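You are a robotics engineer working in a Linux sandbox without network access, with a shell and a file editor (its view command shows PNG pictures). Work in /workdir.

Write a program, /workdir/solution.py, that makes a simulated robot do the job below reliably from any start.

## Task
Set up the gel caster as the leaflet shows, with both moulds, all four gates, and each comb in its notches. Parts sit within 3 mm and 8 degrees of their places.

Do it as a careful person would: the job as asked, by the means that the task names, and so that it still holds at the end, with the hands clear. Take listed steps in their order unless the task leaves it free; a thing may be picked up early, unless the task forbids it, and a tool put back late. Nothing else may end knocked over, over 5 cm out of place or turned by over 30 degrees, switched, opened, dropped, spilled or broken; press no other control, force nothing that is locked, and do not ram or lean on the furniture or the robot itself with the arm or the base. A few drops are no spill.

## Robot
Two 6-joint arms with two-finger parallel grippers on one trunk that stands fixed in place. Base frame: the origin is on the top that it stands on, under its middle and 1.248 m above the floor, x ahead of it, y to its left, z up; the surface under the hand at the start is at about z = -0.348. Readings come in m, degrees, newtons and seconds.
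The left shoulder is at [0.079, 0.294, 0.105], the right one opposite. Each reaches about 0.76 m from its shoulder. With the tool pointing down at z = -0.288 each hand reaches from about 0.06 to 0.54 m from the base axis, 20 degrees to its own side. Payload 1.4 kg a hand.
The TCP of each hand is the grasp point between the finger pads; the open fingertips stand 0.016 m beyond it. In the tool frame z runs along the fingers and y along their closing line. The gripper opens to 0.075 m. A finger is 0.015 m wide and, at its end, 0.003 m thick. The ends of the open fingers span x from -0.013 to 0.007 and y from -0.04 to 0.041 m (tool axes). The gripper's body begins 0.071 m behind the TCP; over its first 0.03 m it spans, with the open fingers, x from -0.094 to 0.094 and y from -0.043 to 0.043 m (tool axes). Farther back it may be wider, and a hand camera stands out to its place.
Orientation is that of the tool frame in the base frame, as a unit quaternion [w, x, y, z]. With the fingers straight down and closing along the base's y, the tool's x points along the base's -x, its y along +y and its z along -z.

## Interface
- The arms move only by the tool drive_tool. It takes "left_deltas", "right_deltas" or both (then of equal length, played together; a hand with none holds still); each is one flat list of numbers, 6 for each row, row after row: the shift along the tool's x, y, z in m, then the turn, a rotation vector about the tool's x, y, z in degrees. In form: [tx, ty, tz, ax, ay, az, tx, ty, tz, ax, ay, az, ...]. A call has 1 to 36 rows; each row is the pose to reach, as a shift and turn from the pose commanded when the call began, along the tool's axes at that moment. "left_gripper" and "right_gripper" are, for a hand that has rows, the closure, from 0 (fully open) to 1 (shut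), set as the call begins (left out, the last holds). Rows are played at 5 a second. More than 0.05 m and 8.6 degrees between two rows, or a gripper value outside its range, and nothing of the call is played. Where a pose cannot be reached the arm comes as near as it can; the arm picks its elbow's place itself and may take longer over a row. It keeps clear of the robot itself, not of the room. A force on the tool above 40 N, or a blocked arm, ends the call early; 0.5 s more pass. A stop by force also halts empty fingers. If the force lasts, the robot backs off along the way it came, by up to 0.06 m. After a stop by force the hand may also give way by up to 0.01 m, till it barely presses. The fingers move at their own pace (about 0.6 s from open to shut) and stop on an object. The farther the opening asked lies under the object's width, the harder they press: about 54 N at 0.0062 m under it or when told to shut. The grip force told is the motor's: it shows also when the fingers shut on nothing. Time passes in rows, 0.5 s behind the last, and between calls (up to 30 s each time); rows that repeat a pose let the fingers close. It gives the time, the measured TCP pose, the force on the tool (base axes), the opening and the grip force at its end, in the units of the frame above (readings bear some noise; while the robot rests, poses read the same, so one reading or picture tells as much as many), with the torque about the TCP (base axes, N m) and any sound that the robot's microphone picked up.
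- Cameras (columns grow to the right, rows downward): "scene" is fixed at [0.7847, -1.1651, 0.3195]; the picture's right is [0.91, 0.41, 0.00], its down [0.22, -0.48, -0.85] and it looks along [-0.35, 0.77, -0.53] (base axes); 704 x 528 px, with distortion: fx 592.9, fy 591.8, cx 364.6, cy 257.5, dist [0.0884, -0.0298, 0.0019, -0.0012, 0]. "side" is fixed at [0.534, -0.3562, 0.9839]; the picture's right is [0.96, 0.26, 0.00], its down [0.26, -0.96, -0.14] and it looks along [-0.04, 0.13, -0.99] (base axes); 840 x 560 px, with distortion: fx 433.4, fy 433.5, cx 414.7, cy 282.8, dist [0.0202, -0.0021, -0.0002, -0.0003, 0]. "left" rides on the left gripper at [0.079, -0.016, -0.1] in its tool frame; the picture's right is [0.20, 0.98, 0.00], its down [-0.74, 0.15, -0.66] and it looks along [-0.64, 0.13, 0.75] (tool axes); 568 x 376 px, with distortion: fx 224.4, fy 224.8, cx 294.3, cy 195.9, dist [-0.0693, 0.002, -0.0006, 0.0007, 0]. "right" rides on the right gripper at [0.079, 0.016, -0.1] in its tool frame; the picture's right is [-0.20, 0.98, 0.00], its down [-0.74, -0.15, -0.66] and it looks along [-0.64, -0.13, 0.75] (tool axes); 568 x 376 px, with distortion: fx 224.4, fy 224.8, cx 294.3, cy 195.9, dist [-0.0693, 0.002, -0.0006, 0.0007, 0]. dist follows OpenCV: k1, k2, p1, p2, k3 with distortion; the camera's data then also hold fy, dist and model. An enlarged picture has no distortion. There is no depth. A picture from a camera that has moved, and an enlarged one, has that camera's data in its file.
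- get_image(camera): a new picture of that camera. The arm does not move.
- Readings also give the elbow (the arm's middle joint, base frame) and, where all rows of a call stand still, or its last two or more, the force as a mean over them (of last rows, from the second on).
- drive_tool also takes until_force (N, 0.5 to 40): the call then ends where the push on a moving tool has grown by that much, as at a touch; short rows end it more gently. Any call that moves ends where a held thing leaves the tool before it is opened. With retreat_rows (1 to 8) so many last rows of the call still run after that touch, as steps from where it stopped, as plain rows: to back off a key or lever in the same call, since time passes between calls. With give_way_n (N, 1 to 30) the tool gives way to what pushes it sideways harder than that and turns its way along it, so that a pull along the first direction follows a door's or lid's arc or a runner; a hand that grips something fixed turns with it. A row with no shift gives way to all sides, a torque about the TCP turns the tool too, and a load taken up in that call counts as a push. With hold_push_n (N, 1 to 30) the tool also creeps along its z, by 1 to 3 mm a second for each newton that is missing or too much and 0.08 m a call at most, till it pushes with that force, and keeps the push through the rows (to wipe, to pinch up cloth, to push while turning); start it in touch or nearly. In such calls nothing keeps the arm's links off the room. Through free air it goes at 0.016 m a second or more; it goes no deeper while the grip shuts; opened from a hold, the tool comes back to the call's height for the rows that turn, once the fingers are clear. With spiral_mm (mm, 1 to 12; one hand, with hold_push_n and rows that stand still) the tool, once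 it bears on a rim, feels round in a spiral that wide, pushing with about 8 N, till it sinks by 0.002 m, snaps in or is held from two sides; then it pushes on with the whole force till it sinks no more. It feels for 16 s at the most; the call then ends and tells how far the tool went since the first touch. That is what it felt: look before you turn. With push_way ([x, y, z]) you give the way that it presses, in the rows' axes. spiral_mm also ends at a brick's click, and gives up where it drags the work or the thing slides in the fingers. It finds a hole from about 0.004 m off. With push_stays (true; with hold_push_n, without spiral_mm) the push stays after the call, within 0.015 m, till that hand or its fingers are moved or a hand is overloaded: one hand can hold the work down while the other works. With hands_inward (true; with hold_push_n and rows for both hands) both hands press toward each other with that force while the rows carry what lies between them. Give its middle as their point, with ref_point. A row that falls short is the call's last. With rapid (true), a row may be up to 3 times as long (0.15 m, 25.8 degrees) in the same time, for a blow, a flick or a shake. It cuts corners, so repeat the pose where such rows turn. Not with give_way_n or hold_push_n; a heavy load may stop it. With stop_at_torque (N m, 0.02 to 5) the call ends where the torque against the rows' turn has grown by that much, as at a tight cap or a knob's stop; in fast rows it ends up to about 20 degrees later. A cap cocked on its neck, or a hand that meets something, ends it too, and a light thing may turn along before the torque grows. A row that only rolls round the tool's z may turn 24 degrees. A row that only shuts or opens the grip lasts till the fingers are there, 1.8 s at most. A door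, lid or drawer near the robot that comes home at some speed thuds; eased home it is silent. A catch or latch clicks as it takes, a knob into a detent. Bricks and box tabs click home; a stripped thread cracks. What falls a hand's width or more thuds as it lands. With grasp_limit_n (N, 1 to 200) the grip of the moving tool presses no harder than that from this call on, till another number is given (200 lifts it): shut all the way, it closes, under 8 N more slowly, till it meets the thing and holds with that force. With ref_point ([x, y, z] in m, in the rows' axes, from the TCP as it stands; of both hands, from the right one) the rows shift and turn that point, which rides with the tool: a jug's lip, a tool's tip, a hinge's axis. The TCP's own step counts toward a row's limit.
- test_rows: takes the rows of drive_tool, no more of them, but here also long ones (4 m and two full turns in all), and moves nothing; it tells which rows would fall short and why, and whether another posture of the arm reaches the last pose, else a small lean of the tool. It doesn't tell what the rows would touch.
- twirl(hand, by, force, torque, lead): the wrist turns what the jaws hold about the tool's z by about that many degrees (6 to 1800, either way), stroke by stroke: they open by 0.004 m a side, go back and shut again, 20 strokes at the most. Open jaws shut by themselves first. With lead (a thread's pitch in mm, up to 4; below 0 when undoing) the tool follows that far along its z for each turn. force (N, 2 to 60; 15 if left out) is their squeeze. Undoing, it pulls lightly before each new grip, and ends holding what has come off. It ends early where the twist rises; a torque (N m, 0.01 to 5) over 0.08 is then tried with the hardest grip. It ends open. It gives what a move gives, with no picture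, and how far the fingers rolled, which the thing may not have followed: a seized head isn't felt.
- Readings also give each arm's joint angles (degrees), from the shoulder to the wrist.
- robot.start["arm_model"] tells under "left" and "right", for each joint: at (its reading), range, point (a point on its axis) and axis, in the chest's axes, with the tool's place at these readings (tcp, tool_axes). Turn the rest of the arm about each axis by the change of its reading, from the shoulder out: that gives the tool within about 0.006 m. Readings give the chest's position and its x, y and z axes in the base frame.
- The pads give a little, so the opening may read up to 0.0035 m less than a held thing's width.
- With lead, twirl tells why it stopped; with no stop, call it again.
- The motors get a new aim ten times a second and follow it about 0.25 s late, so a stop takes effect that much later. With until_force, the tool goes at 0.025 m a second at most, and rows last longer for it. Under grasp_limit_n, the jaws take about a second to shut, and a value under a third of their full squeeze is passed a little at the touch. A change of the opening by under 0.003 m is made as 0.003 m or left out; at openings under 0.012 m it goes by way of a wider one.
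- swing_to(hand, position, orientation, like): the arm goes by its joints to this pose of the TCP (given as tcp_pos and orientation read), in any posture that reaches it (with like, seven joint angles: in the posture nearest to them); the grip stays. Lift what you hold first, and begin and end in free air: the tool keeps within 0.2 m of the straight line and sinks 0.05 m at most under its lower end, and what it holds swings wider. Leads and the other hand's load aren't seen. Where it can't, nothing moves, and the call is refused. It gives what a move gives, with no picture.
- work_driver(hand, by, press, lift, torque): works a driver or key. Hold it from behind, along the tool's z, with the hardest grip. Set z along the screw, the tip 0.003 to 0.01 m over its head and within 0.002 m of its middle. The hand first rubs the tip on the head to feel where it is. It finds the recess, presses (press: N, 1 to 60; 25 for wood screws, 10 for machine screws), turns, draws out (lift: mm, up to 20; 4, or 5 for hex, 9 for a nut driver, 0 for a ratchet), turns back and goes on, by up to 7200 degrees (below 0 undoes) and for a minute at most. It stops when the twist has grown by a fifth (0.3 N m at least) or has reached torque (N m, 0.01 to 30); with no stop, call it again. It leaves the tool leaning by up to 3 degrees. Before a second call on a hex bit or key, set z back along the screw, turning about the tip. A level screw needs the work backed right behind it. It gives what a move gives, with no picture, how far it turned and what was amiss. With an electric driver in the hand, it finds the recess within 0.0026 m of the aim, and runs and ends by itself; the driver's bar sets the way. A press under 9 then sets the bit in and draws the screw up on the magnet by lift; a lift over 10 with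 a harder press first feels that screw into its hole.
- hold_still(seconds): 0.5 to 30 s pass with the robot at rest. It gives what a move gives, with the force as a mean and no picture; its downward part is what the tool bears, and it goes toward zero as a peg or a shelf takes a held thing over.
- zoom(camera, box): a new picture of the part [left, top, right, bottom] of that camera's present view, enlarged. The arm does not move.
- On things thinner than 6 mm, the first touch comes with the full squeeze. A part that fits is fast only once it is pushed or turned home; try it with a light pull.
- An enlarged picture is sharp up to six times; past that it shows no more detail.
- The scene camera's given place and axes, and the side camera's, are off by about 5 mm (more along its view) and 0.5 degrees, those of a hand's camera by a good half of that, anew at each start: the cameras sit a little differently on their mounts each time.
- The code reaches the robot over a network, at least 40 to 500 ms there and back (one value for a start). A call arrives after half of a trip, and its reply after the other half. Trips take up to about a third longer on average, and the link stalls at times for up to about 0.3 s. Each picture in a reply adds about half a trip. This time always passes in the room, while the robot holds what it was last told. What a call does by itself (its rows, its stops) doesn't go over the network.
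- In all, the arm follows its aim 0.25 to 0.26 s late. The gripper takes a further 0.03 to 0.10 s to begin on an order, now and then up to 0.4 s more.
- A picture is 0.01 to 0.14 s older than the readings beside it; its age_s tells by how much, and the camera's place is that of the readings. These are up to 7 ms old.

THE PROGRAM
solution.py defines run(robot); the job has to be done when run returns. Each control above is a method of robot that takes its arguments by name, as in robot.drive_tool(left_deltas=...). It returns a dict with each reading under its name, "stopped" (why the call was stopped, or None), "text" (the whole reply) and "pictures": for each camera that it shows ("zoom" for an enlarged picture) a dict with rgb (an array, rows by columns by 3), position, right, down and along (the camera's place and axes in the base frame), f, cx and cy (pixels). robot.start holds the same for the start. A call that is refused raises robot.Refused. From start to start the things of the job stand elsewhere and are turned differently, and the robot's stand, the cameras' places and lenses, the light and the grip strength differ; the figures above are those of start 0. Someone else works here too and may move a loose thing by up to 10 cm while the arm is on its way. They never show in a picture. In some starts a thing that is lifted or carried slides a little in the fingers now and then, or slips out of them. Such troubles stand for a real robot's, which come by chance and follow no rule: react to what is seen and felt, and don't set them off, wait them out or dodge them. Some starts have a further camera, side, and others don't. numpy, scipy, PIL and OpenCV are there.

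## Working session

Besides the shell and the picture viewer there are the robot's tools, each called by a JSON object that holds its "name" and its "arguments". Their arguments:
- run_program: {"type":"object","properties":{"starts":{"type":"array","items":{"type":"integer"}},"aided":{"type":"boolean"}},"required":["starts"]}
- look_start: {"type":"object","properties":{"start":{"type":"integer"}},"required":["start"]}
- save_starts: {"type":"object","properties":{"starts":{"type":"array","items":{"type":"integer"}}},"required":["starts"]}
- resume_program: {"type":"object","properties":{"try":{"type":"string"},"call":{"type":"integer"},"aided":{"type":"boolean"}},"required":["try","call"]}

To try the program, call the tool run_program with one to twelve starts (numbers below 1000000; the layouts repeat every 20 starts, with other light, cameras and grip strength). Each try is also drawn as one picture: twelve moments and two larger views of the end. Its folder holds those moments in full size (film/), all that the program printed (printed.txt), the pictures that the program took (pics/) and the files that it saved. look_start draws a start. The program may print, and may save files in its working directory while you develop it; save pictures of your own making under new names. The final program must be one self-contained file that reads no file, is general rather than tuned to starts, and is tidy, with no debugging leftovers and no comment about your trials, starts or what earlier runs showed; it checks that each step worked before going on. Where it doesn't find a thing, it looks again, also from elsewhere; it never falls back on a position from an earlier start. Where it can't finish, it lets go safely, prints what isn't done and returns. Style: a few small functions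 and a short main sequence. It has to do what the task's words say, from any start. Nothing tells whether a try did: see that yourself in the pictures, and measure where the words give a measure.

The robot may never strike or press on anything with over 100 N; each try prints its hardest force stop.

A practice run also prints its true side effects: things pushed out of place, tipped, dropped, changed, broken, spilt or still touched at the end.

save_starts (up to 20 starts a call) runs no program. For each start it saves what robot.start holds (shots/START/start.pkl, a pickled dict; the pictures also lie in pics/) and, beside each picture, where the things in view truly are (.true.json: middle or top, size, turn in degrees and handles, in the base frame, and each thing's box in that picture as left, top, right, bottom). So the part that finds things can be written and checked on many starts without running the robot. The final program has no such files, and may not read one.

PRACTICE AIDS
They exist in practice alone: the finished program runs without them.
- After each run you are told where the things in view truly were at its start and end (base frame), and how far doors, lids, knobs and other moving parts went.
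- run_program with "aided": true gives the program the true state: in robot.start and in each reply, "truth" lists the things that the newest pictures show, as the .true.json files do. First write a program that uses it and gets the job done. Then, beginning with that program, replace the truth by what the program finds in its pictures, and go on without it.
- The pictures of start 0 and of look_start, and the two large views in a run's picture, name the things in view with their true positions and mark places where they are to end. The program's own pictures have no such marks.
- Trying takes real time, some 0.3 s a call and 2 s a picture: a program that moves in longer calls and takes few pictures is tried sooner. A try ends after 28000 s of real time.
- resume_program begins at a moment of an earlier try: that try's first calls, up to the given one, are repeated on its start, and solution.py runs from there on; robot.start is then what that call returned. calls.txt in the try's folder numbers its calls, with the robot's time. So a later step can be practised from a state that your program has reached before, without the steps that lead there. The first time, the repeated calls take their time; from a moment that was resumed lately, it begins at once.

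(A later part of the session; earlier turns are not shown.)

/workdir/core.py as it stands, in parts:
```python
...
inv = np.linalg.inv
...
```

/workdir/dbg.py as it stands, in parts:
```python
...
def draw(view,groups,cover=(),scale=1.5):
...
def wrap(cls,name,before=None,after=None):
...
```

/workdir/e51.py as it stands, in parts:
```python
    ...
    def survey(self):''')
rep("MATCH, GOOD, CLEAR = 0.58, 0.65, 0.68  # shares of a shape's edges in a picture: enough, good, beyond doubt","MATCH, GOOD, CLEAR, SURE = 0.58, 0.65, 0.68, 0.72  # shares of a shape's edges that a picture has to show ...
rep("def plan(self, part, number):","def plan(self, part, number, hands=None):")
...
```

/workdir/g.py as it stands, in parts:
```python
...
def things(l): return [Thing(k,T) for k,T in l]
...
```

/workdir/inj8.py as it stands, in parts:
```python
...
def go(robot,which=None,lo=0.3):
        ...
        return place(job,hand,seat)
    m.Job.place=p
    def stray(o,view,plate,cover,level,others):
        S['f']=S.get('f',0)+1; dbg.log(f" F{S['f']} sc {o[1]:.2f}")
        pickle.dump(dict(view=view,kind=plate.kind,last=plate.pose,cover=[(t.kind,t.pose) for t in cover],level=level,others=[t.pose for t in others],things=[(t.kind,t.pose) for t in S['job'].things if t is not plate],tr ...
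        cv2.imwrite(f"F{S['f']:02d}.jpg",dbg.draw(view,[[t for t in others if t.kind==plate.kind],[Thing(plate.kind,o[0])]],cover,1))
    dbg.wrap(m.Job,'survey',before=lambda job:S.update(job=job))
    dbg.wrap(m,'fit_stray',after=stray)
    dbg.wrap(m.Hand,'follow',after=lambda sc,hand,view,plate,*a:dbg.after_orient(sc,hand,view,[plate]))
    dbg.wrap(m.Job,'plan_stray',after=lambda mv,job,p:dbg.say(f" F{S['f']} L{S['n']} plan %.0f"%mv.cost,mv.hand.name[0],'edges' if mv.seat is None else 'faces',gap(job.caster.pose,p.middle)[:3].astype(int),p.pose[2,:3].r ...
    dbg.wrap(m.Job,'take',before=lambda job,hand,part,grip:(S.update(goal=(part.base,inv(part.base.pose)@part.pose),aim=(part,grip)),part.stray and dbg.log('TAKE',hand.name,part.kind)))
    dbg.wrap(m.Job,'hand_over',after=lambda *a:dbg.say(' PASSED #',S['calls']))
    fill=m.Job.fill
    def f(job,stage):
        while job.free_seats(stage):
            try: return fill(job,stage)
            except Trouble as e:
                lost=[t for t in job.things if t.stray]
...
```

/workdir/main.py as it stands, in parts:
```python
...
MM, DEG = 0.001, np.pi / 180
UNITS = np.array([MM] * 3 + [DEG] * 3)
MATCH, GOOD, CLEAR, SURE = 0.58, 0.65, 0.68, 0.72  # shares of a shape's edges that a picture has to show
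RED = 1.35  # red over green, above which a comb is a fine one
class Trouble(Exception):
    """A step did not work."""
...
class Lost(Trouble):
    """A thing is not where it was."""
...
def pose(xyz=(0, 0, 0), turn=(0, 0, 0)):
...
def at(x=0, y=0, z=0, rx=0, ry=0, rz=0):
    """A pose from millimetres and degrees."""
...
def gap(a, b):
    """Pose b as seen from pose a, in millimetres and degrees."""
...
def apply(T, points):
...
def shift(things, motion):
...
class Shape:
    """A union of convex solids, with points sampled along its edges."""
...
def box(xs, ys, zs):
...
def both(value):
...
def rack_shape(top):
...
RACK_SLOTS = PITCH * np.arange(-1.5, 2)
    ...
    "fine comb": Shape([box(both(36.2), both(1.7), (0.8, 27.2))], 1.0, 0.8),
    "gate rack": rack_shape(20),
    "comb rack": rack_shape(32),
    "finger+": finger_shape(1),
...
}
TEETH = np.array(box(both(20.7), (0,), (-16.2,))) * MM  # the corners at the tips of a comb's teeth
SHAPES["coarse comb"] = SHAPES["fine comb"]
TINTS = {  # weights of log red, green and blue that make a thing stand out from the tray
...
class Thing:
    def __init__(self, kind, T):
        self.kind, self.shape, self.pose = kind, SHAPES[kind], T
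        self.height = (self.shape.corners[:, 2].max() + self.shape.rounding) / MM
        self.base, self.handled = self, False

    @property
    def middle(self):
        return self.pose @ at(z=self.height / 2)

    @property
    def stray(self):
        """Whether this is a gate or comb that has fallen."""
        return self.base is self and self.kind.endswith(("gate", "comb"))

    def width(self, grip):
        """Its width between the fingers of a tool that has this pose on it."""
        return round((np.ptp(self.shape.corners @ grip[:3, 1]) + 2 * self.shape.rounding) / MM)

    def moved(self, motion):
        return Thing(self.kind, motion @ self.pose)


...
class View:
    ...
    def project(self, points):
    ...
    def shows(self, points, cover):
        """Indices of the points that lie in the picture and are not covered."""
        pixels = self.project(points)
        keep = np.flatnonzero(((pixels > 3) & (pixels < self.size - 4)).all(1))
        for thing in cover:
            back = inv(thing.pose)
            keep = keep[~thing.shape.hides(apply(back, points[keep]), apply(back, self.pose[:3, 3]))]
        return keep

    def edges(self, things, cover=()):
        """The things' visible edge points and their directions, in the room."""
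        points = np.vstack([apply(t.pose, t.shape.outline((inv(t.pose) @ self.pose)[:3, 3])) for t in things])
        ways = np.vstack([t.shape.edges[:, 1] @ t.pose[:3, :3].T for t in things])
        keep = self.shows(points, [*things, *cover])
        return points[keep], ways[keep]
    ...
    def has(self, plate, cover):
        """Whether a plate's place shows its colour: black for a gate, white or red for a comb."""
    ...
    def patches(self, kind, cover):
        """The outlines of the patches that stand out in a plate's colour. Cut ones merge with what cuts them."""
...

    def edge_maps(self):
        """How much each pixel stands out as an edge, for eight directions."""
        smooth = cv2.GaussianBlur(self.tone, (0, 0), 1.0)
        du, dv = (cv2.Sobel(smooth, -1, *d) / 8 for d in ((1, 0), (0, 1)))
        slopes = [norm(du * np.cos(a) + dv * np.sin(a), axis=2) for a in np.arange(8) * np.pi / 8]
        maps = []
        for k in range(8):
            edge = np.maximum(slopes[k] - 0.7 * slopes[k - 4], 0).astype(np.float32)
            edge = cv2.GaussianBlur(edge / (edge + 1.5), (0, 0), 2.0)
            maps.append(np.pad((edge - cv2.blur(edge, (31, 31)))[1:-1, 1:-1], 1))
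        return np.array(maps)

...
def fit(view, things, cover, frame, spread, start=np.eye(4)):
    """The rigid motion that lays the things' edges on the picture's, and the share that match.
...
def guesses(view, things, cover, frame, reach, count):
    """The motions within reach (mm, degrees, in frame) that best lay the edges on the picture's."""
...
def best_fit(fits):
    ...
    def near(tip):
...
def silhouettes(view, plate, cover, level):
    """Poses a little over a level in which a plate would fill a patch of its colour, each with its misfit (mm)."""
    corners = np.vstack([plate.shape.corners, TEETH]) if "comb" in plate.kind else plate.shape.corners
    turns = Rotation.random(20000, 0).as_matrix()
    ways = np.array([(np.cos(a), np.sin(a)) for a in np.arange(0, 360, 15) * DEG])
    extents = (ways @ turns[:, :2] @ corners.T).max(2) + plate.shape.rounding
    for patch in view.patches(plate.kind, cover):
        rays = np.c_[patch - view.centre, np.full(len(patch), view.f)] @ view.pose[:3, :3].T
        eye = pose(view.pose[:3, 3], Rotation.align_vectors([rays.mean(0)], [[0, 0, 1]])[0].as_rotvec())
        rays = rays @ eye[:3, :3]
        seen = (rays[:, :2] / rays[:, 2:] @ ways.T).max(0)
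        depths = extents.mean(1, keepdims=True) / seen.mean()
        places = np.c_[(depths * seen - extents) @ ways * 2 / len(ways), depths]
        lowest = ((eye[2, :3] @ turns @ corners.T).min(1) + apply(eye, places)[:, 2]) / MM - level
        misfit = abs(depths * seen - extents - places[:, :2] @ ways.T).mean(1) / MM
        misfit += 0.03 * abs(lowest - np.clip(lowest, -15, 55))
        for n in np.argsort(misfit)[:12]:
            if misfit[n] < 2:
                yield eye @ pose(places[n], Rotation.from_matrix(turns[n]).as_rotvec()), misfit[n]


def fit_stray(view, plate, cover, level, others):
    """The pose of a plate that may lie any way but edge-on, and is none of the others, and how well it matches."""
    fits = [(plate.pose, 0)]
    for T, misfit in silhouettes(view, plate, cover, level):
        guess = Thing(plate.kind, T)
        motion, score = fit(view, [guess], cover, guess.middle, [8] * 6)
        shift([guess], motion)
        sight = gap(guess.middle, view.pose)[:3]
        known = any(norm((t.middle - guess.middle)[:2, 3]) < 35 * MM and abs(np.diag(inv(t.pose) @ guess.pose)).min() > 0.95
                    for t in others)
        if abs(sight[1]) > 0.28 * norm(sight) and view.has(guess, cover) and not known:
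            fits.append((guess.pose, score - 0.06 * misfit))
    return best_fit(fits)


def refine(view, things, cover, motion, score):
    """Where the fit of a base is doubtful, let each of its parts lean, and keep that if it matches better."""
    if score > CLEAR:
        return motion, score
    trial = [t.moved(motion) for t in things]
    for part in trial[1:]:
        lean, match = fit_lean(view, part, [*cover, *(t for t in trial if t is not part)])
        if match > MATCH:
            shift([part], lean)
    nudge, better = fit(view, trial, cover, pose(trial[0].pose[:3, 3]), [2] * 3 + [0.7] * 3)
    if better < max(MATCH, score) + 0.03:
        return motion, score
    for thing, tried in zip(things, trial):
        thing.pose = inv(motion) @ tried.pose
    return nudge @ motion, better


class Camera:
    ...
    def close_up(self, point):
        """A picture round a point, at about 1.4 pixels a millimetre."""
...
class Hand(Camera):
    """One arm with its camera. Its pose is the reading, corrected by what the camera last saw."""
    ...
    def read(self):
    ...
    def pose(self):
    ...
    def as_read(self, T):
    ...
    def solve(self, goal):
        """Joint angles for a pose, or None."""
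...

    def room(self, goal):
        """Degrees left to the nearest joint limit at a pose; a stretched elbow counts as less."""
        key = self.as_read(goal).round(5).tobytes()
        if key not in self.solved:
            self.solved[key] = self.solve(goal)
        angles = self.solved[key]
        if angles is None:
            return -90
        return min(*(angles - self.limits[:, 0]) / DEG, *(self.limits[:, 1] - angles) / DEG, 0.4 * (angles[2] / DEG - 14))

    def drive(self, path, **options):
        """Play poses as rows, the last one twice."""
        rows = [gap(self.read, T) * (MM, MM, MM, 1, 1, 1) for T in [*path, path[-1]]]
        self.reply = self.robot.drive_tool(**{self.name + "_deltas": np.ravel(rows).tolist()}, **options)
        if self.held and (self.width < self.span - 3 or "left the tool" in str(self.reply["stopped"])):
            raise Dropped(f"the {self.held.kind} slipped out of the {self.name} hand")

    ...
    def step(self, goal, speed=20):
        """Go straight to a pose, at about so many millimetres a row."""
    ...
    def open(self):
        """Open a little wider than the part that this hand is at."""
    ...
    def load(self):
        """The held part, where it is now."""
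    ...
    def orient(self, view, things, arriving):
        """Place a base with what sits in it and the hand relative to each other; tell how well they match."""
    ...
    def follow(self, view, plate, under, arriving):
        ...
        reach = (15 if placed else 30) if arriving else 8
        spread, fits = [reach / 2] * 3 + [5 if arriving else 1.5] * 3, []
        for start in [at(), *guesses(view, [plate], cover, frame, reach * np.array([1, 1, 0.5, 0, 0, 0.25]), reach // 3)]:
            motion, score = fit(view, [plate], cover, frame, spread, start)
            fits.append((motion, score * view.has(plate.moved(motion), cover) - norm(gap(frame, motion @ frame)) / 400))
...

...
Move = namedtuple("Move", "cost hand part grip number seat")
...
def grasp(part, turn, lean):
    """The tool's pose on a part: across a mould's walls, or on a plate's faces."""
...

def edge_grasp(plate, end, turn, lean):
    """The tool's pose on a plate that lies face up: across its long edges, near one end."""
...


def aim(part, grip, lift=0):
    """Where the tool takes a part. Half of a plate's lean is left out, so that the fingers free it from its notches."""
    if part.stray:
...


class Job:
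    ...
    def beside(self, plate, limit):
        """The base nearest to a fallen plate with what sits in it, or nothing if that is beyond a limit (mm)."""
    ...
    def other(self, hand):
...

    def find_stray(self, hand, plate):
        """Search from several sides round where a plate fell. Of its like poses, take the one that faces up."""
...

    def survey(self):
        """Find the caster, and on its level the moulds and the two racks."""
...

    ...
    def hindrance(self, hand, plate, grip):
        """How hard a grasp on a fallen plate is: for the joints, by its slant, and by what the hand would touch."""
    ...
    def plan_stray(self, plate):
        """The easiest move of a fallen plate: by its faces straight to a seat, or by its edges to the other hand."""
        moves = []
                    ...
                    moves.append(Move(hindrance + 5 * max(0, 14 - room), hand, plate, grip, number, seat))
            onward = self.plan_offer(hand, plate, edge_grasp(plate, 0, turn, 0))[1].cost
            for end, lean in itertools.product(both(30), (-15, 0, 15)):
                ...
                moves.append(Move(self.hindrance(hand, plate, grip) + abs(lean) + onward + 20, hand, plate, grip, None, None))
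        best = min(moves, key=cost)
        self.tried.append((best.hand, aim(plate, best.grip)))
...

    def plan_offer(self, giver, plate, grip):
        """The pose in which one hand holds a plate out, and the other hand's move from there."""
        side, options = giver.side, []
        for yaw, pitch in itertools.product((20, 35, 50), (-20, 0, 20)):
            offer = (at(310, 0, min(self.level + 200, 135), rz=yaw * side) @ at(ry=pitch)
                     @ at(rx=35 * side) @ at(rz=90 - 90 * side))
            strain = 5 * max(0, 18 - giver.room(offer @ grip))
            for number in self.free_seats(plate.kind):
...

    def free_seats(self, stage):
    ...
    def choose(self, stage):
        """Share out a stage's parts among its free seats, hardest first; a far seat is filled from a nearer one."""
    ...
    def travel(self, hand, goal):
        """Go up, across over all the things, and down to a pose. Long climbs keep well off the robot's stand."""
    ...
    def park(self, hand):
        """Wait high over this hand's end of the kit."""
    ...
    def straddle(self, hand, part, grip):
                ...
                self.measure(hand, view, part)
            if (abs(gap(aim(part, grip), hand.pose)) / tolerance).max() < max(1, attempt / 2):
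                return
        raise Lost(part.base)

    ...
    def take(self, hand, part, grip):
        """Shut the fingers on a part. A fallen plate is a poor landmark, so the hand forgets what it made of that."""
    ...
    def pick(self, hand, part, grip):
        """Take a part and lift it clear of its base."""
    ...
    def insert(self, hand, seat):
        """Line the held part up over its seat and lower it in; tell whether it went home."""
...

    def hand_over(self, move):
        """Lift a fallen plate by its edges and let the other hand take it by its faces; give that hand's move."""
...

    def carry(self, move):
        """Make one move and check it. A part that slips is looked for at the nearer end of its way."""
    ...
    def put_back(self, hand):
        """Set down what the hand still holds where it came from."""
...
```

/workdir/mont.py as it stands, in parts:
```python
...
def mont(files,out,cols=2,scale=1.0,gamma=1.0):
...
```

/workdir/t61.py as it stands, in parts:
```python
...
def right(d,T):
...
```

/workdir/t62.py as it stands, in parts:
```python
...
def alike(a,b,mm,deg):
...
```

View /workdir/v/a.png

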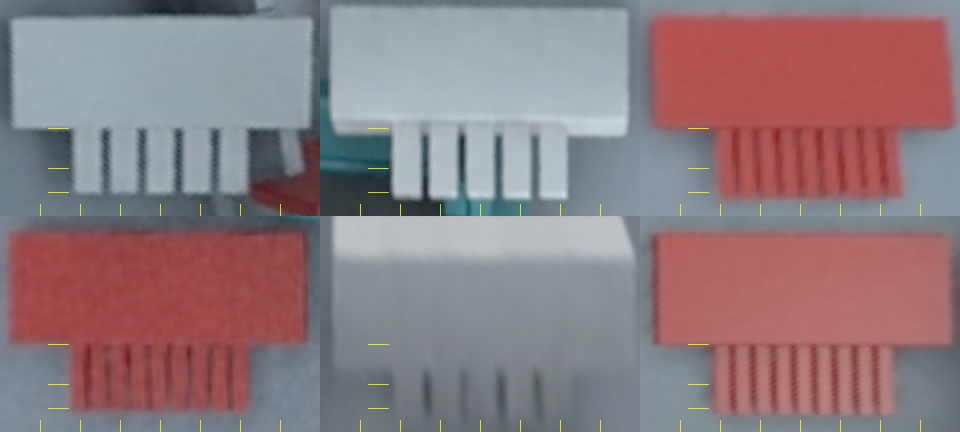

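```bash
cat /tmp/bash_jobs.1000/f756ba011875/stdout /tmp/bash_jobs.1000/f756ba011875/stderr
```

```text
584.2436702251434 [26, 23, 142, 155, 112, 51, 160, 115, 44, 142, 56, 38, 12, 156, 248, 135, 6, 133, 62, 49, 235, 213, 24, 286, 39, 145, 35, 119, 194, 52]
7201 g    76/ 32    77/  7   177/ 55
7202 f    46/ 21    45/ 21   144/ 46
7203 c    68/ 58    71/ 67   169/122
7221 g    72/ 64    69/ 53   175/160
7222 c     0/ 47     0/ 60     0/ 91
7223 f    56/ 22    54/ 31   145/ 60
7241 g    82/ 80    84/ 81   184/176
7242 c    68/ 25    73/ 36   169/ 88
7243 f    72/ 15    47/ 11   144/ 27
7261 g    69/ 43    70/ 47   152/103
7262 c    48/ 33    23/ 25    72/ 49
7263 f    79/ 61    79/ 61   184/130
7281 g    48/ 13    48/ 13    48/ 13
7282 f    56/ 38    48/ 49   132/ 81
7283 c    57/ 61    51/ 71   133/106
7291 g     0/ 26     0/ 33     0/ 48
7292 f    27/  5    27/  5    27/  5
7293 c    37/ 42    41/ 58    50/ 84
7301 g    82/ 76    83/ 79   139/122
7302 f    80/ 40    79/ 52   182/107
7303 c    65/ 77    81/ 79   154/139
7311 g    75/ 53     0/ 38   179/133
7312 f    51/ 24    50/ 15   142/ 38
7313 c    68/ 76    78/ 76   139/135
7321 g    76/ 42    52/ 34   125/ 42
7322 c     0/ 65    61/ 60   135/113
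7323 f    75/ 23    76/ 16   183/ 49
7331 g    83/ 81    82/ 77   190/173
7332 c    47/ 55    47/ 44   140/ 81
7333 f    64/ 46    63/ 49   163/ 99
```

View /workdir/v/a.png

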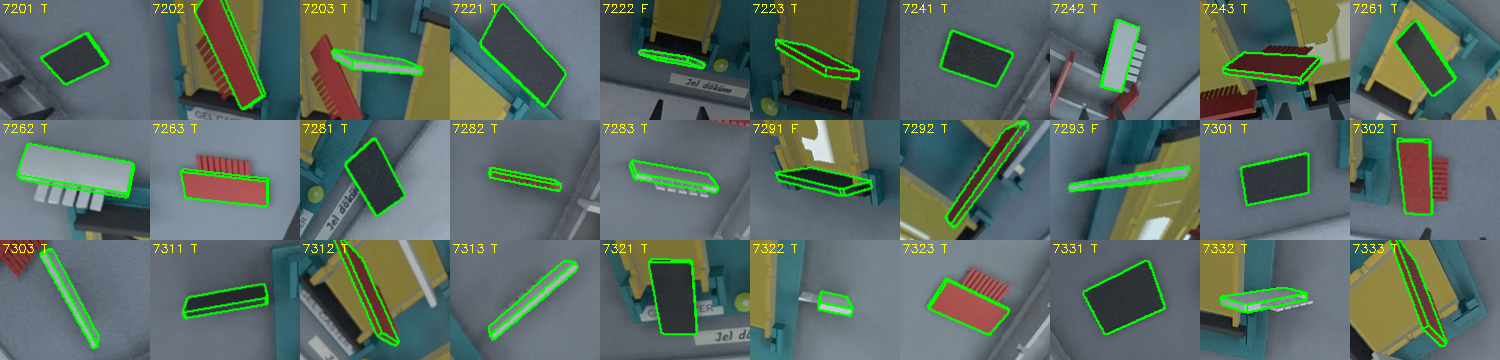

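```bash
cd /workdir && ls runs/038_start706/film | head -20 && python - <<'EOF'
import pickle,main as m
from main import *
np.set_printoptions(precision=3,suppress=True)
d=pickle.load(open('runs/038_start706/L064.pkl','rb'))
print(d['read'])
import glob
st=pickle.load(open(sorted(glob.glob('shots/*/start.pkl'))[0],'rb'))
class R: start=st
h=Hand(R,'right'); a=h.solve(d['read']); print(a/DEG)
print('pivots in tool frame',apply(inv(h.home),h.pivots))
def joints(h,angles):
    turns = Rotation.from_rotvec(h.axes * (angles - h.zero)[:, None]).as_matrix(); T=np.eye(4); P=[]
    for pivot, turn in zip(h.pivots, turns):
        P.append(apply(T,pivot)); T[:3] = T[:3] @ np.r_[np.c_[turn, pivot - turn @ pivot], [[0, 0, 0, 1]]]
    return np.array(P)
print(joints(h,a)); print(h.limits/DEG)
EOF
python mont.py v/a.png 2 0.9 1 $(ls runs/038_start706/film/* | sed -n '9p') start0/pics/000_side.png
```

```text
00_0s.png
01_32s.png
02_63s.png
03_86s.png
04_117s.png
05_149s.png
06_190s.png
07_240s.png
08_302s.png
09_379s.png
10_469s.png
11_572s.png
[[ 0.405 -0.802  0.439  0.271]
 [-0.913 -0.385  0.138 -0.198]
 [ 0.058 -0.457 -0.888 -0.317]
 [ 0.     0.     0.     1.   ]]
[ 44.736  90.818 138.335 -73.869 102.182 -72.634]
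pivots in tool frame [[ 0.259 -0.194  0.054]
 [ 0.242 -0.183  0.014]
 [ 0.169 -0.135 -0.236]
 [-0.044  0.    -0.24 ]
 [-0.077  0.021 -0.166]
 [-0.044 -0.    -0.131]]
[[ 0.06  -0.3    0.064]
 [ 0.074 -0.286  0.105]
 [ 0.262 -0.1    0.101]
 [ 0.158 -0.203 -0.104]
 [ 0.205 -0.156 -0.155]
 [ 0.195 -0.176 -0.203]]
[[-148.  173.]
 [ -88.  118.]
 [   2.  175.]
 [ -88.   88.]
 [   2.  178.]
 [-118.  118.]]
```

View /workdir/v/a.png

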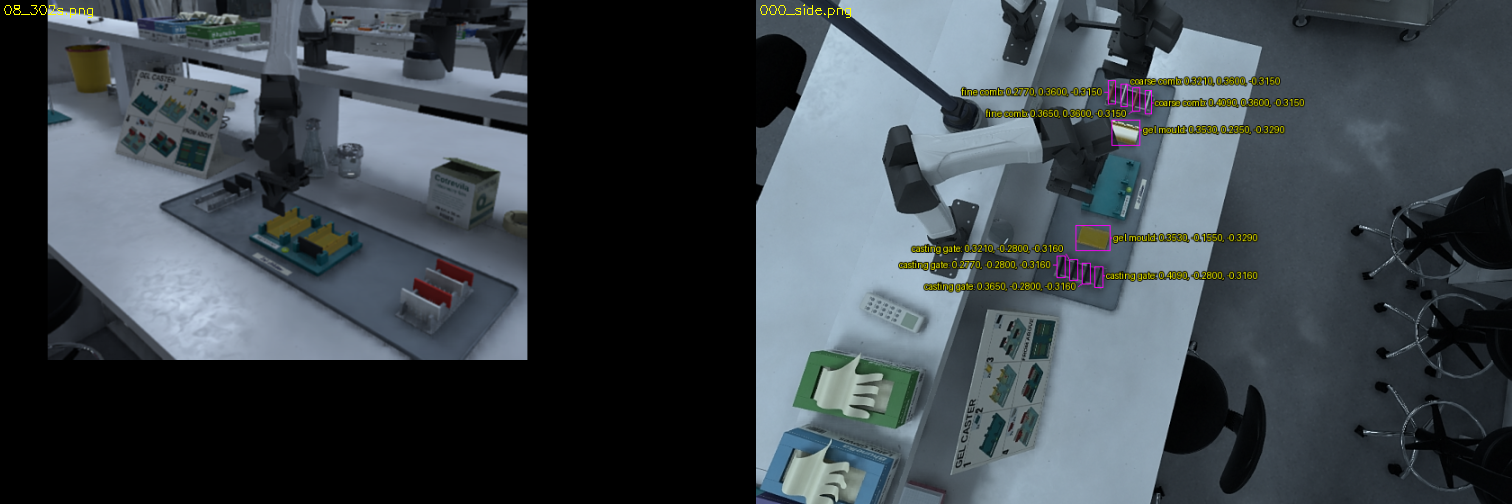

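```bash
cd /workdir && cp main.py main_r2.py && cat > e53.py <<'EOF'
s=open('main_r2.py').read()
def rep(a,b,n=1):
    global s
    assert s.count(a)==n,(s.count(a),a)
    s=s.replace(a,b)
def between(a,b,new):
    global s
    i=s.index(a); j=s.index(b,i); s=s[:i]+new+s[j:]
rep("MATCH, GOOD, CLEAR, SURE = 0.58, 0.65, 0.68, 0.72","MATCH, GOOD, CLEAR = 0.58, 0.65, 0.68")
rep('''TEETH = np.array(box(both(20.7), (0,), (-16.2,))) * MM  # the corners at the tips of a comb's teeth
''','')
rep('''    "gate rack": rack_shape(20),
''','''    "teeth": Shape([box(both(22), both(0.8), (-16.2, 3))], 0.7),
    "gate rack": rack_shape(20),
''')
rep('''    def width(self, grip):
''','''    @property
    def whole(self):
        """This thing, and its teeth if it is a comb."""
        return [self, Thing("teeth", self.pose)] if self.kind.endswith("comb") else [self]

    def width(self, grip):
''')
rep('''    corners = np.vstack([plate.shape.corners, TEETH]) if "comb" in plate.kind else plate.shape.corners
    turns = Rotation.random(20000, 0).as_matrix()
''','''    corners, turns = np.vstack([t.shape.corners for t in plate.whole]), Rotation.random(20000, 0).as_matrix()
''')
between("def fit_stray(","def refine(",'''def alike(a, b, distance, angle):
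    """Whether two plates fill the same space within a distance (mm) and an angle, teeth and all."""
    cosines = np.diag(inv(a.pose) @ b.pose)
    return (norm(gap(a.middle, b.middle)[:3]) < distance and abs(cosines).min() > np.cos(angle * DEG)
            and (a.kind == "gate" or cosines[2] > 0))


def suspects(view, plate, cover, level, others):
    """The likeliest places in one picture of a plate that may lie any way, and is none of the others."""
    scores, kept = {}, []
    for T, misfit in silhouettes(view, plate, cover, level):
        guess = Thing(plate.kind, T)
        if not any(alike(guess, t, 35, 18) for t in others):
            motion, score = fit(view, guess.whole, cover, guess.middle, [8] * 6)
            scores[guess.moved(motion)] = score - 0.06 * misfit
    for guess in sorted(scores, key=scores.get, reverse=True):
        if not any(alike(guess, t, 35, 18) for t in others) and not any(alike(guess, t, 4, 5) for t in kept):
            kept.append(guess)
    return [guess for guess in kept if scores[guess] > MATCH and view.has(guess, cover)][:15]


def support(view, plate, cover):
    """How well a picture bears out a fallen plate's pose: up to about 1, less when it is seen edge-on."""
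    motion, score = fit(view, plate.whole, cover, plate.middle, [3] * 3 + [2] * 3)
    sight, score = gap(plate.middle, view.pose)[:3], score - norm(gap(plate.middle, motion @ plate.middle)) / 140
    return max(0, 4 * score - 2.2) * view.has(plate.moved(motion), cover) * min(1, 0.2 + 2 * abs(sight[1]) / norm(sight))


''')
rep("guesses(view, [plate], cover, frame, reach * np","guesses(view, plate.whole, cover, frame, reach * np")
rep("fit(view, [plate], cover, frame, spread, start)","fit(view, plate.whole, cover, frame, spread, start)")
between("    def room(self, goal):","    def drive(self",'''    def room(self, goal):
        """Degrees left to the nearest joint limit at a pose; less with a straight elbow, or the wrist by the stand."""
        key = self.as_read(goal).round(5).tobytes()
        if key not in self.solved:
            self.solved[key] = self.solve(goal)
        angles, (ahead, _, up) = self.solved[key], apply(goal @ inv(self.home), self.pivots[3]) / MM
        if angles is None:
            return -90
        return min(abs(self.limits.T - angles).min() / DEG, 0.4 * (angles[2] / DEG - 14), max(ahead - 200, up - 70))

''')
rep('''def aim(part, grip, lift=0):
''','''def under_grasp(plate, end, turn, lean):
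    """The tool's pose on a plate that stands upside down: on its faces, near one end."""
    return at(end, 0, plate.height, ry=180) @ grasp(plate, turn, lean)


def aim(part, grip, lift=0):
''')
between("    def find_stray(self","    def survey(self",'''    def views_round(self, hand, plate):
        """Pictures from several sides of where a plate fell, placed by the nearest base, and what covers them."""
        (x, y, _), near = plate.middle[:3, 3] / MM, self.beside(plate, 1000)
        self.park(self.other(hand))
        for ahead, aside, turn in ((0, 0, 0), (-50, 100, 0), (0, 60, 50), (60, 50, 0), (50, -40, 0), (0, -60, -50),
                                   (-50, -100, 0)):
            place = at(np.clip(x, 290, 400) + ahead, y + aside, min(self.level + 170, 130), rz=turn)
            lookout = max((place @ at(ry=lean) for lean in (175, 160)), key=lambda T: min(hand.room(T), 5))
            if hand.room(lookout) > 3:
                self.travel(hand, lookout)
                view, before = hand.close_up(np.array([x, y, self.level + 20]) * MM), near[0].pose
                hand.orient(view, near, arriving=True)
                cover = hand.cover()
                shift([view, *cover, *near], before @ inv(near[0].pose))
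                yield view, cover

    def find_stray(self, hand, plate):
        """Find the pose of a fallen plate on which the most views agree. Of its like poses, take one that faces up."""
        views = list(self.views_round(hand, plate))
        others = [t for t in self.things if t.kind == plate.kind and t is not plate]
        T, total = best_fit([(plate.pose, 0)] + [
            (guess.pose, sum(support(other, guess, hidden) for other, hidden in views))
            for view, cover in views for guess in suspects(view, plate, cover, self.level, others)])
        if total < 1.2:
            raise Trouble(f"a {plate.kind} has fallen and is nowhere to be seen")
        T = T @ at(z=plate.height, ry=180) if plate.kind == "gate" and T[2, 2] < 0 else T
        plate.pose = T @ at(rz=180) if T[2, 1] < 0 else T

''')
between("            onward = self.plan_offer(","        best = min(moves",'''            for hold, lean in itertools.product((edge_grasp, under_grasp), (-15, 0, 15)):
                grips = [hold(plate, end, turn, lean) for end in both(30)]
                move = min((Move(self.hindrance(hand, plate, g), hand, plate, g, None, None) for g in grips), key=cost)
                if move.cost < 140:
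                    onward = self.plan_offer(hand, plate, move.grip)[1]
                    moves.append(move._replace(cost=move.cost + abs(lean) + onward.cost + 20))
''')
rep("by its faces straight to a seat, or by its edges to the other hand","straight to a seat, or by way of the other hand")
between("        for yaw, pitch in itertools","            strain =",'''        yaws, roll = ((20, 35, 50), 35) if plate.width(grip) > 10 else ((-15, 0, 15), 85)
        for yaw, pitch in itertools.product(yaws, (-20, 0, 20)):
            offer = (at(330, 0, min(self.level + 200, 100 + roll), rz=yaw * side) @ at(ry=pitch)
                     @ at(rx=roll * side) @ at(rz=90 - 90 * side))
''')
rep('''            if (abs(gap(aim(part, grip), hand.pose)) / tolerance).max() < max(1, attempt / 2):
''','''            landed = part.stray and hand.reply[hand.name + "_contact_force"][2] > 15
            if (abs(gap(aim(part, grip), hand.pose)) / tolerance).max() < (3 if landed else max(1, attempt / 2)):
''')
between("    def hand_over(self","    def carry(self",'''    def take_over(self, giver, move):
        """Take the plate that the other hand holds out, a little away from its fingers; tell whether that worked."""
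        taker, plate = move.hand, giver.load()
        plate.base, taker.pose = plate, taker.read
        try:
            self.take(taker, plate, at(x=-5 * np.sign(inv(giver.grip)[0, 3])) @ move.grip)
        except Lost:
            taker.step(taker.pose @ at(z=-40), 8)
            return False
        giver.held, taker.origin = None, (self.caster, self.caster.pose @ move.seat)
        giver.open()
        giver.step(giver.pose @ at(z=-70), 10)
        self.park(giver)
        return True

    def hand_over(self, move):
        """Lift a fallen plate any way and let the other hand take it the right way; give that hand's move."""
        _, giver, plate, grip, _, _ = move
        offer, onward = self.plan_offer(giver, plate, grip)
        with suppress(Dropped):
            self.pick(giver, plate, grip)
            for _ in range(3):
                self.travel(giver, offer @ inv(giver.grip))
                if self.take_over(giver, onward):
                    return onward
            self.park(onward.hand)
            self.put_back(giver)
        plate.base, plate.pose, giver.held = plate, giver.pose @ giver.grip, None
        raise Lost(plate)

''')
open('main.py','w').write(s)
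EOF
python e53.py && cat > t66.py <<'EOF'
from t61 import *
def one(d):
    plate=Thing(d['kind'],d['last']); B=d['shots'][0]['near'][0][1]; views=[]
    for s in d['shots']:
        cover=things(s['cover']); shift([s['view'],*cover],B@inv(s['near'][0][1])); views.append((s['view'],cover))
    others=[Thing(k,T) for k,T in d['shots'][0]['things'] if k==d['kind']]
    return [(g.pose,sum(support(o,g,h) for o,h in views)) for v,c in views for g in suspects(v,plate,c,d['level'],others)]
if __name__=='__main__':
    D=load(); t=time.time()
    with Pool(2) as p: R=p.map(one,D)
    pickle.dump(R,open('v/found.pkl','wb'))
    print('  '.join('%s%s %.1f/%.1f'%(d['name'],d['kind'][0],max([s for T,s in r if right(d,T)],default=0),max([s for T,s in r if not right(d,T)],default=0)) for d,r in zip(D,R)),time.time()-t)
EOF
OMP_NUM_THREADS=1 python t66.py
```

```text
7201g 7.2/3.9  7202f 5.9/3.2  7203c 5.5/2.7  7221g 7.2/6.2  7222c 0.0/2.0  7223f 4.7/1.1  7241g 7.4/6.8  7242c 7.1/4.7  7243f 4.9/1.8  7261g 6.3/4.7  7262c 3.0/1.0  7263f 7.4/5.8  7281g 2.3/1.4  7282f 4.0/1.5  7283c 0.0/1.5  7291g 0.0/1.6  7292f 1.1/0.1  7293c 1.0/2.2  7301g 5.7/5.2  7302f 7.4/5.4  7303c 4.6/2.4  7311g 5.3/4.1  7312f 4.7/1.3  7313c 4.0/2.5  7321g 5.2/1.8  7322c 2.4/2.7  7323f 7.5/2.1  7331g 7.7/6.9  7332c 4.3/1.6  7333f 5.1/2.7 395.0538218021393
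```

```bash
cd /workdir && cat > t67.py <<'EOF'
from t61 import *
D={d['name']:d for d in load()}; ims=[]
def show(v,kind,cover,P):
    img=(255*(v.rgb[:,:,::-1]/255.)**.6).astype(np.uint8).copy(); raw=img.copy()
    for p in v.patches(kind,cover): cv2.polylines(img,[p],True,(0,255,0))
    u,w=v.project(np.array(P)); ims.append(cv2.getRectSubPix(img,(220,170),(float(u),float(w))))
for n in ('7291','7322','7283'):
    d=D[n]
    for s in d['shots']: show(s['view'],d['kind'],things(s['cover']),d['true']['centre'])
for k in range(1,6):
    f=pickle.load(open(f'runs/038_start704/F0{k}.pkl','rb')); show(f['view'],'gate',things(f['cover']),[0.265,0.022,0.038])
mont(ims,'v/a.png',7)
EOF
python t67.py
```

```text
(no output)
```

View /workdir/v/a.png

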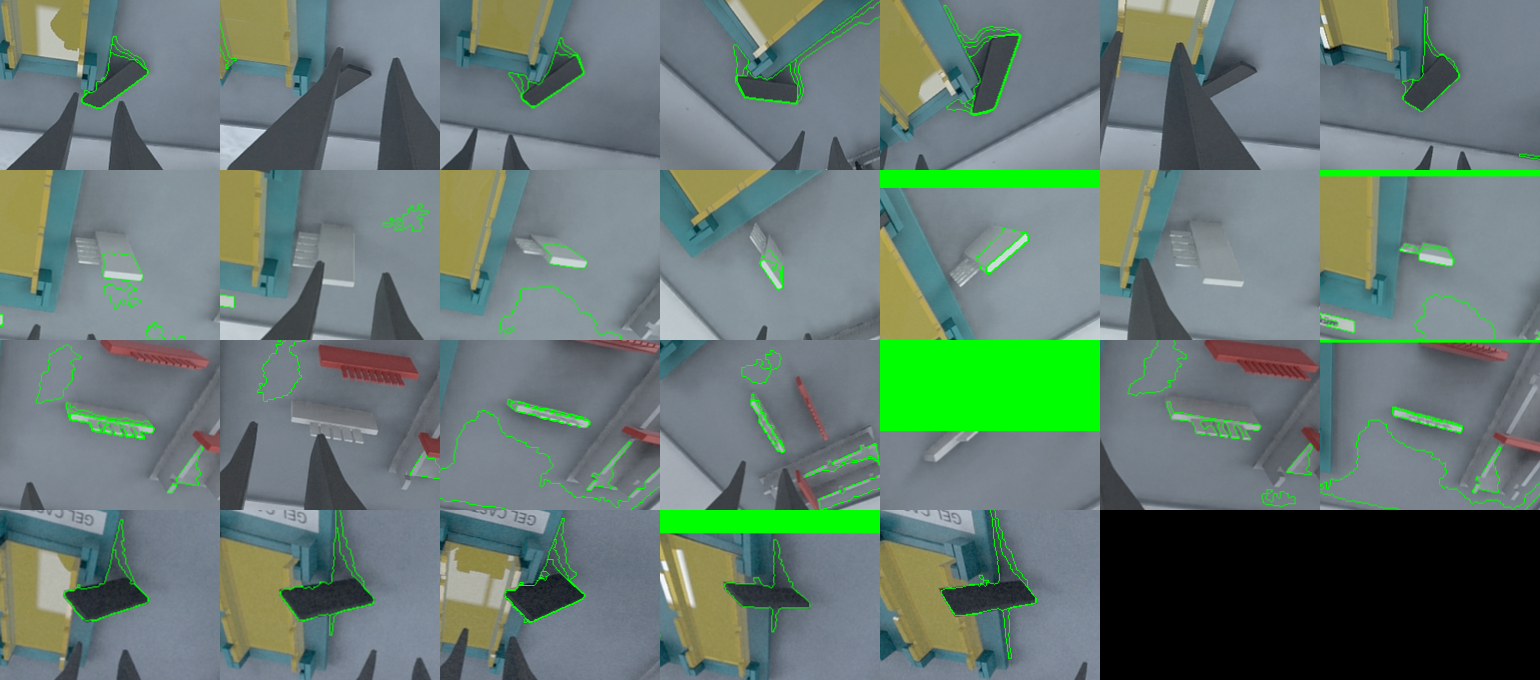

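```bash
cd /workdir && cat > e54.py <<'EOF'
s=open('main.py').read()
def rep(a,b,n=1):
    global s
    assert s.count(a)==n,(s.count(a),a)
    s=s.replace(a,b)
i=s.index("        for thing in cover:\n            cv2.fillConvexPoly"); j=s.index("    def edge_maps")
s=s[:i]+'''        for thing in cover:
            cv2.fillConvexPoly(tint, cv2.convexHull(np.int32(self.project(apply(thing.pose, thing.shape.corners)))), 9)
        tint[:4] = tint[-4:] = tint[:, :4] = tint[:, -4:] = 9
        for least in (0.1, 0.2, 0.35, 0.6, 0.9, 1.15, 1.4):
            mask = cv2.morphologyEx(np.uint8(tint > least), cv2.MORPH_OPEN, None)
            for outline in cv2.findContours(mask, cv2.RETR_LIST, cv2.CHAIN_APPROX_SIMPLE)[0]:
                if cv2.contourArea(outline, True) < -300:
                    yield outline[:, 0]

'''+s[j:]
rep("alike(guess, t, 4, 5) for t in kept","alike(guess, t, 6, 8) for t in kept")
rep("view.has(guess, cover)][:15]","view.has(guess, cover)][:30]")
open('main.py','w').write(s)
EOF
python e54.py && OMP_NUM_THREADS=1 timeout 575 python t66.py
```

```text
7201g 7.2/4.2  7202f 5.9/3.2  7203c 5.5/2.7  7221g 7.2/6.5  7222c 0.0/2.0  7223f 4.7/0.6  7241g 7.4/7.1  7242c 7.1/4.7  7243f 4.9/2.3  7261g 6.3/4.7  7262c 3.0/1.0  7263f 7.4/5.4  7281g 2.3/1.4  7282f 4.0/1.8  7283c 3.9/2.6  7291g 0.0/1.6  7292f 1.1/0.2  7293c 1.0/2.1  7301g 5.7/5.0  7302f 7.4/4.4  7303c 4.6/2.4  7311g 5.3/4.1  7312f 4.7/3.0  7313c 4.0/2.5  7321g 5.2/1.8  7322c 2.4/2.7  7323f 7.5/2.1  7331g 7.6/6.9  7332c 4.3/2.3  7333f 5.1/2.7 539.12895154953
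```

```bash
cd /workdir && cat > t68.py <<'EOF'
import pickle,glob,json,time,main as m, main_v9 as o, dbg
from main import *
from g import load
np.set_printoptions(precision=0,suppress=True)
def job(mod,st,C):
    class R: start=st
    j=mod.Job(R); T=mod.Thing; j.caster=T('caster',C); j.level=C[2,3]/MM; j.things=[j.caster]
    for kind,parts,foot,x in (('gate rack',['gate']*4,11,-320),('comb rack',['coarse comb','fine comb']*2,23,320)):
        r=T(kind,C@at(x,10)); j.things.append(r)
        for p,y in zip(parts,RACK_SLOTS): t=T(p,r.pose@at(0,y,foot)); t.base=r; j.things.append(t)
    j.things+=[T('mould',C@at(x)) for x in (-195,195)]
    return j
def play(j):
    out=[]
    for stage in ('mould','gate','comb'):
        while j.free_seats(stage):
            mv=j.choose(stage); out.append((mv.hand.name[0],mv.number,round(mv.cost)))
            mv.part.pose,mv.part.base=j.caster.pose@mv.seat,j.caster
            j.seated={n:t for n,t in j.seated.items() if t is not mv.part}; j.seated[mv.number]=mv.part
    return out
st=pickle.load(open(sorted(glob.glob('shots/*/start.pkl'))[0],'rb'))
if __name__=='__main__':
  for C in (at(353,40,-344,rz=90),at(353,90,-344,rz=90),at(353,-60,-344,rz=90),at(403,-10,-344,rz=90),at(297,-90,4,rz=-90),at(297,10,4,rz=-90)):
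    a,b=play(job(m,st,C)),play(job(o,st,C)); print(a==b,[(x,y) for x,y in zip(a,b) if x!=y])
  for d,r in zip(load(),pickle.load(open('v/found.pkl','rb'))):
    th=[Thing(k,T) for k,T in d['shots'][0]['things']]; j=job(m,st,th[0].pose); j.things=th; T=max(r,key=lambda a:a[1])[0]; p=Thing(d['kind'],T)
    T = T @ at(z=p.height, ry=180) if p.kind == "gate" and T[2, 2] < 0 else T
    p.pose = T @ at(rz=180) if T[2, 1] < 0 else T
    t=time.time(); mv=j.plan_stray(p)
    print(d['name'],d['kind'][0],d['true']['tilt'],p.middle[:3,3]/MM,'cost %.0f'%mv.cost,'faces' if mv.seat is not None else 'edges' if p.width(mv.grip)>10 else 'under',mv.seat is None and 'onward %.0f'%j.plan_offer(mv.hand,p,mv.grip)[1].cost or '','%.0fs'%(time.time()-t))
EOF
OMP_NUM_THREADS=1 timeout 575 python t68.py
```

```text
True []
True []
True []
True []
True []
True []
7201 g 90 [ 377. -187. -343.] cost 29 edges onward 9 3s
7202 f 68 [ 368.  -21. -306.] cost 50 edges onward 9 2s
7203 c 45 [ 331.   18. -280.] cost 13 faces  2s
7221 g 63 [ 271.   51. -336.] cost 888 faces  2s
7222 c 90 [ 454.  102. -325.] cost 596 under onward 559 3s
7223 f 48 [ 367.  149. -277.] cost 12 faces  1s
7241 g 90 [310. 134.   4.] cost 31 edges onward 10 4s
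7242 c 85 [ 338. -357.   26.] cost 57 edges onward 24 3s
7243 f 33 [299. -97.  61.] cost 23 faces  2s
7261 g 84 [ 338. -108. -308.] cost 45 edges onward 9 3s
7262 c 156 [ 280. -156. -327.] cost 589 under onward 559 3s
7263 f 90 [ 388.  147. -341.] cost 29 edges onward 9 2s
7281 g 86 [ 524.   45. -332.] cost 66 edges onward 10 3s
7282 f 180 [ 362.  213. -332.] cost 580 under onward 560 3s
7283 c 180 [ 414.  200. -333.] cost 580 under onward 560 3s
7291 g 119 [357. -44.  45.] cost 16 faces  2s
7292 f 0 [319.  17.  70.] cost 11 faces  2s
7293 c 134 [ 311. -322.   69.] cost 55 edges onward 15 2s
7301 g 90 [ 439. -123. -343.] cost 30 edges onward 9 3s
7302 f 90 [ 411.  166. -338.] cost 29 edges onward 9 3s
7303 c 0 [ 388.  241. -310.] cost 4 faces  2s
7311 g 1 [ 364. -107. -326.] cost 4 faces  2s
7312 f 37 [ 409.  -29. -276.] cost 23 faces  2s
7313 c 0 [ 430.  199. -311.] cost 4 faces  2s
7321 g 89 [ 410.  -17. -325.] cost 54 edges onward 13 4s
7322 c 90 [ 453.   57. -321.] cost 35 faces  2s
7323 f 90 [ 341.  268. -337.] cost 29 edges onward 9 4s
7331 g 90 [ 293. -166. -340.] cost 29 edges onward 9 6s
7332 c 129 [ 378.  148. -303.] cost 616 under onward 559 5s
7333 f 46 [ 322.  100. -287.] cost 11 faces  3s
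```

```bash
cd /workdir && cat > t69.py <<'EOF'
from t68 import *
for C in (at(353,40,-344,rz=90),at(297,10,4,rz=-90)):
  j=job(m,st,C); giver=j.hands[0]; side=1; p=Thing('fine comb',at())
  for turn in (0,180):
    res=[]
    for x,dz,yaw,pitch,roll in itertools.product((330,400),(200,),(-30,-15,0,15,30),range(-90,91,30),(55,70,85,100,115)):
        offer=at(x,0,min(j.level+dz,185),rz=yaw*side)@at(ry=pitch)@at(rx=roll*side)@at(rz=90-90*side)
        a=giver.room(offer@under_grasp(p,30,turn,0))
        if a<0: continue
        b,t2,l=max((j.hands[1].room(offer@grasp(p,t2,l)),t2,l) for t2 in (0,180) for l in (-10,-25))
        res.append((round(min(a,b)),x,yaw,pitch,roll,t2,l))
    print(j.level,turn,sorted(res)[::-1][:9])
EOF
OMP_NUM_THREADS=1 timeout 575 python t69.py
```

```text
-344.0 0 [(-90, 400, 30, 60, 115, 180, -10), (-90, 400, 30, 30, 115, 180, -10), (-90, 400, 30, 0, 115, 180, -10), (-90, 400, 15, 60, 115, 180, -10), (-90, 400, 15, 30, 115, 180, -10), (-90, 400, 15, 0, 115, 180, -10), (-90, 400, 0, 60, 100, 180, -10), (-90, 400, 0, 30, 100, 180, -10), (-90, 400, 0, 0, 100, 180, -10)]
-344.0 180 [(8, 400, -15, -60, 115, 180, -25), (4, 330, 0, -30, 100, 180, -25), (3, 400, 0, -60, 100, 180, -25), (-90, 400, 30, 30, 115, 180, -10), (-90, 400, 30, 0, 115, 180, -10), (-90, 400, 30, -30, 115, 180, -10), (-90, 400, 15, 60, 115, 180, -10), (-90, 400, 15, 30, 115, 180, -10), (-90, 400, 15, 30, 100, 180, -10)]
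4.0 0 [(24, 400, 15, 60, 85, 0, -25), (23, 330, 30, 90, 100, 0, -25), (23, 330, 15, 90, 85, 0, -25), (23, 330, 0, 90, 70, 0, -25), (23, 330, -15, 90, 55, 0, -25), (22, 330, 15, 60, 85, 0, -25), (19, 400, 15, 30, 85, 0, -25), (19, 330, 30, 60, 85, 0, -25), (18, 330, 15, 30, 85, 0, -25)]
4.0 180 [(19, 400, 15, 0, 85, 0, -25), (18, 330, 0, -30, 85, 0, -10), (17, 330, 0, -60, 85, 0, -10), (14, 400, 30, -90, 70, 180, -25), (14, 400, 15, -90, 85, 180, -25), (14, 400, 0, -30, 85, 0, -10), (14, 400, 0, -90, 100, 180, -25), (14, 400, -15, -90, 115, 180, -25), (14, 330, 15, 0, 85, 0, -25)]
```

```bash
cd /workdir && cat > e55.py <<'EOF'
s=open('main.py').read()
def rep(a,b,n=1):
    global s
    assert s.count(a)==n,(s.count(a),a)
    s=s.replace(a,b)
def between(a,b,new):
    global s
    i=s.index(a); j=s.index(b,i); s=s[:i]+new+s[j:]
between("def edge_grasp(","def aim(",'''def spare_grasps(plate, turn):
    """The tool's poses near the ends of a fallen plate: on its faces from below, or across its long edges."""
    for end, lean in itertools.product(both(30), (0, -15, 15)):
        yield at(end, 0, plate.height, ry=180) @ grasp(plate, turn, lean)
        for roll in (0, -18, 18):
            yield at(end, 0, plate.height / 2, rx=roll - 90) @ at(rz=turn) @ at(ry=180 + lean) @ at(z=-13)


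''')
between("            for hold, lean in","        best = min(moves",'''            move = min((Move(self.hindrance(hand, plate, grip) + np.arccos(min(1, abs(grip[:3, 2]).max())) / DEG,
                             hand, plate, grip, None, None) for grip in spare_grasps(plate, turn)), key=cost)
            moves.append(move._replace(cost=move.cost + 20 + self.plan_offer(hand, plate, move.grip)[1].cost))
''')
between("        yaws, roll = ","            strain =",'''        if plate.width(grip) > 10:
            place, turns = at(330, 0, min(self.level + 200, 135)), box((20, 35, 50), (-20, 0, 20), (35,))
        else:
            place, turns = at(390, 0, 185), box((0, 15, 30), (0, 30, 60), (85,))
        for yaw, pitch, roll in turns:
            offer = place @ at(rz=yaw * side) @ at(ry=pitch) @ at(rx=roll * side) @ at(rz=90 - 90 * side)
''')
open('main.py','w').write(s)
s=open('inj8.py').read()
between("    def stray(o,","    dbg.wrap(m.Hand,'follow'",'''    vr=m.Job.views_round
    def views(job,hand,plate):
        S['views']=list(vr(job,hand,plate)); S['f']=S.get('f',0)+1; S['sup']={}
        pickle.dump(dict(views=[(v,[(t.kind,t.pose) for t in c]) for v,c in S['views']],kind=plate.kind,last=plate.pose,level=job.level,things=[(t.kind,t.pose) for t in job.things if t is not plate]),open(f"F{S['f']:02d}.pkl",'wb'))
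        cv2.imwrite(f"F{S['f']:02d}.jpg",dbg.draw(S['views'][0][0],[],(),1))
        return S['views']
    m.Job.views_round=views
    dbg.wrap(m,'support',after=lambda o,v,g,c:S['sup'].update({g:S['sup'].get(g,0)+o}))
    dbg.wrap(m.Job,'find_stray',after=lambda o,job,hand,plate:cv2.imwrite(f"F{S['f']:02d}.jpg",dbg.draw(S['views'][0][0],[[],plate.whole],S['views'][0][1],1)))
''')
rep('''f" F{S['f']} L{S['n']} plan %.0f"%mv.cost,mv.hand.name[0],'edges' if mv.seat is None else 'faces',''','''f" F{S['f']} {max(S['sup'].values()):.1f}/{len(S['views'])} L{S['n']} plan %.0f"%mv.cost,mv.hand.name[0],'faces' if mv.seat is not None else 'edges' if p.width(mv.grip)>10 else 'under',''')
open('inj8.py','w').write(s)
EOF
python e55.py && sed -i 's/^  for C in (at.*/  for C in ():/' t68.py && OMP_NUM_THREADS=1 python t68.py | awk '{printf "%s %s ", $1,$3; for(i=4;i<=NF;i++) if($i=="cost") printf "%s %s | ", $(i+1), $(i+2)}'
cat > solution.py <<'EOF'
import sys; sys.path.insert(0,'/workdir')
import inj8
def run(robot): inj8.go(robot,lo=0.1)
EOF
```

```text
7201 90 29 edges | 7202 68 50 edges | 7203 45 13 faces | 7221 63 80 edges | 7222 90 47 under | 7223 48 12 faces | 7241 90 31 edges | 7242 85 57 edges | 7243 33 23 faces | 7261 84 45 edges | 7262 156 40 under | 7263 90 29 edges | 7281 86 66 edges | 7282 180 30 under | 7283 180 30 under | 7291 119 16 faces | 7292 0 11 faces | 7293 134 55 edges | 7301 90 30 edges | 7302 90 29 edges | 7303 0 4 faces | 7311 1 4 faces | 7312 37 23 faces | 7313 0 4 faces | 7321 89 54 edges | 7322 90 35 faces | 7323 90 29 edges | 7331 90 29 edges | 7332 129 81 under | 7333 46 11 faces | 
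```

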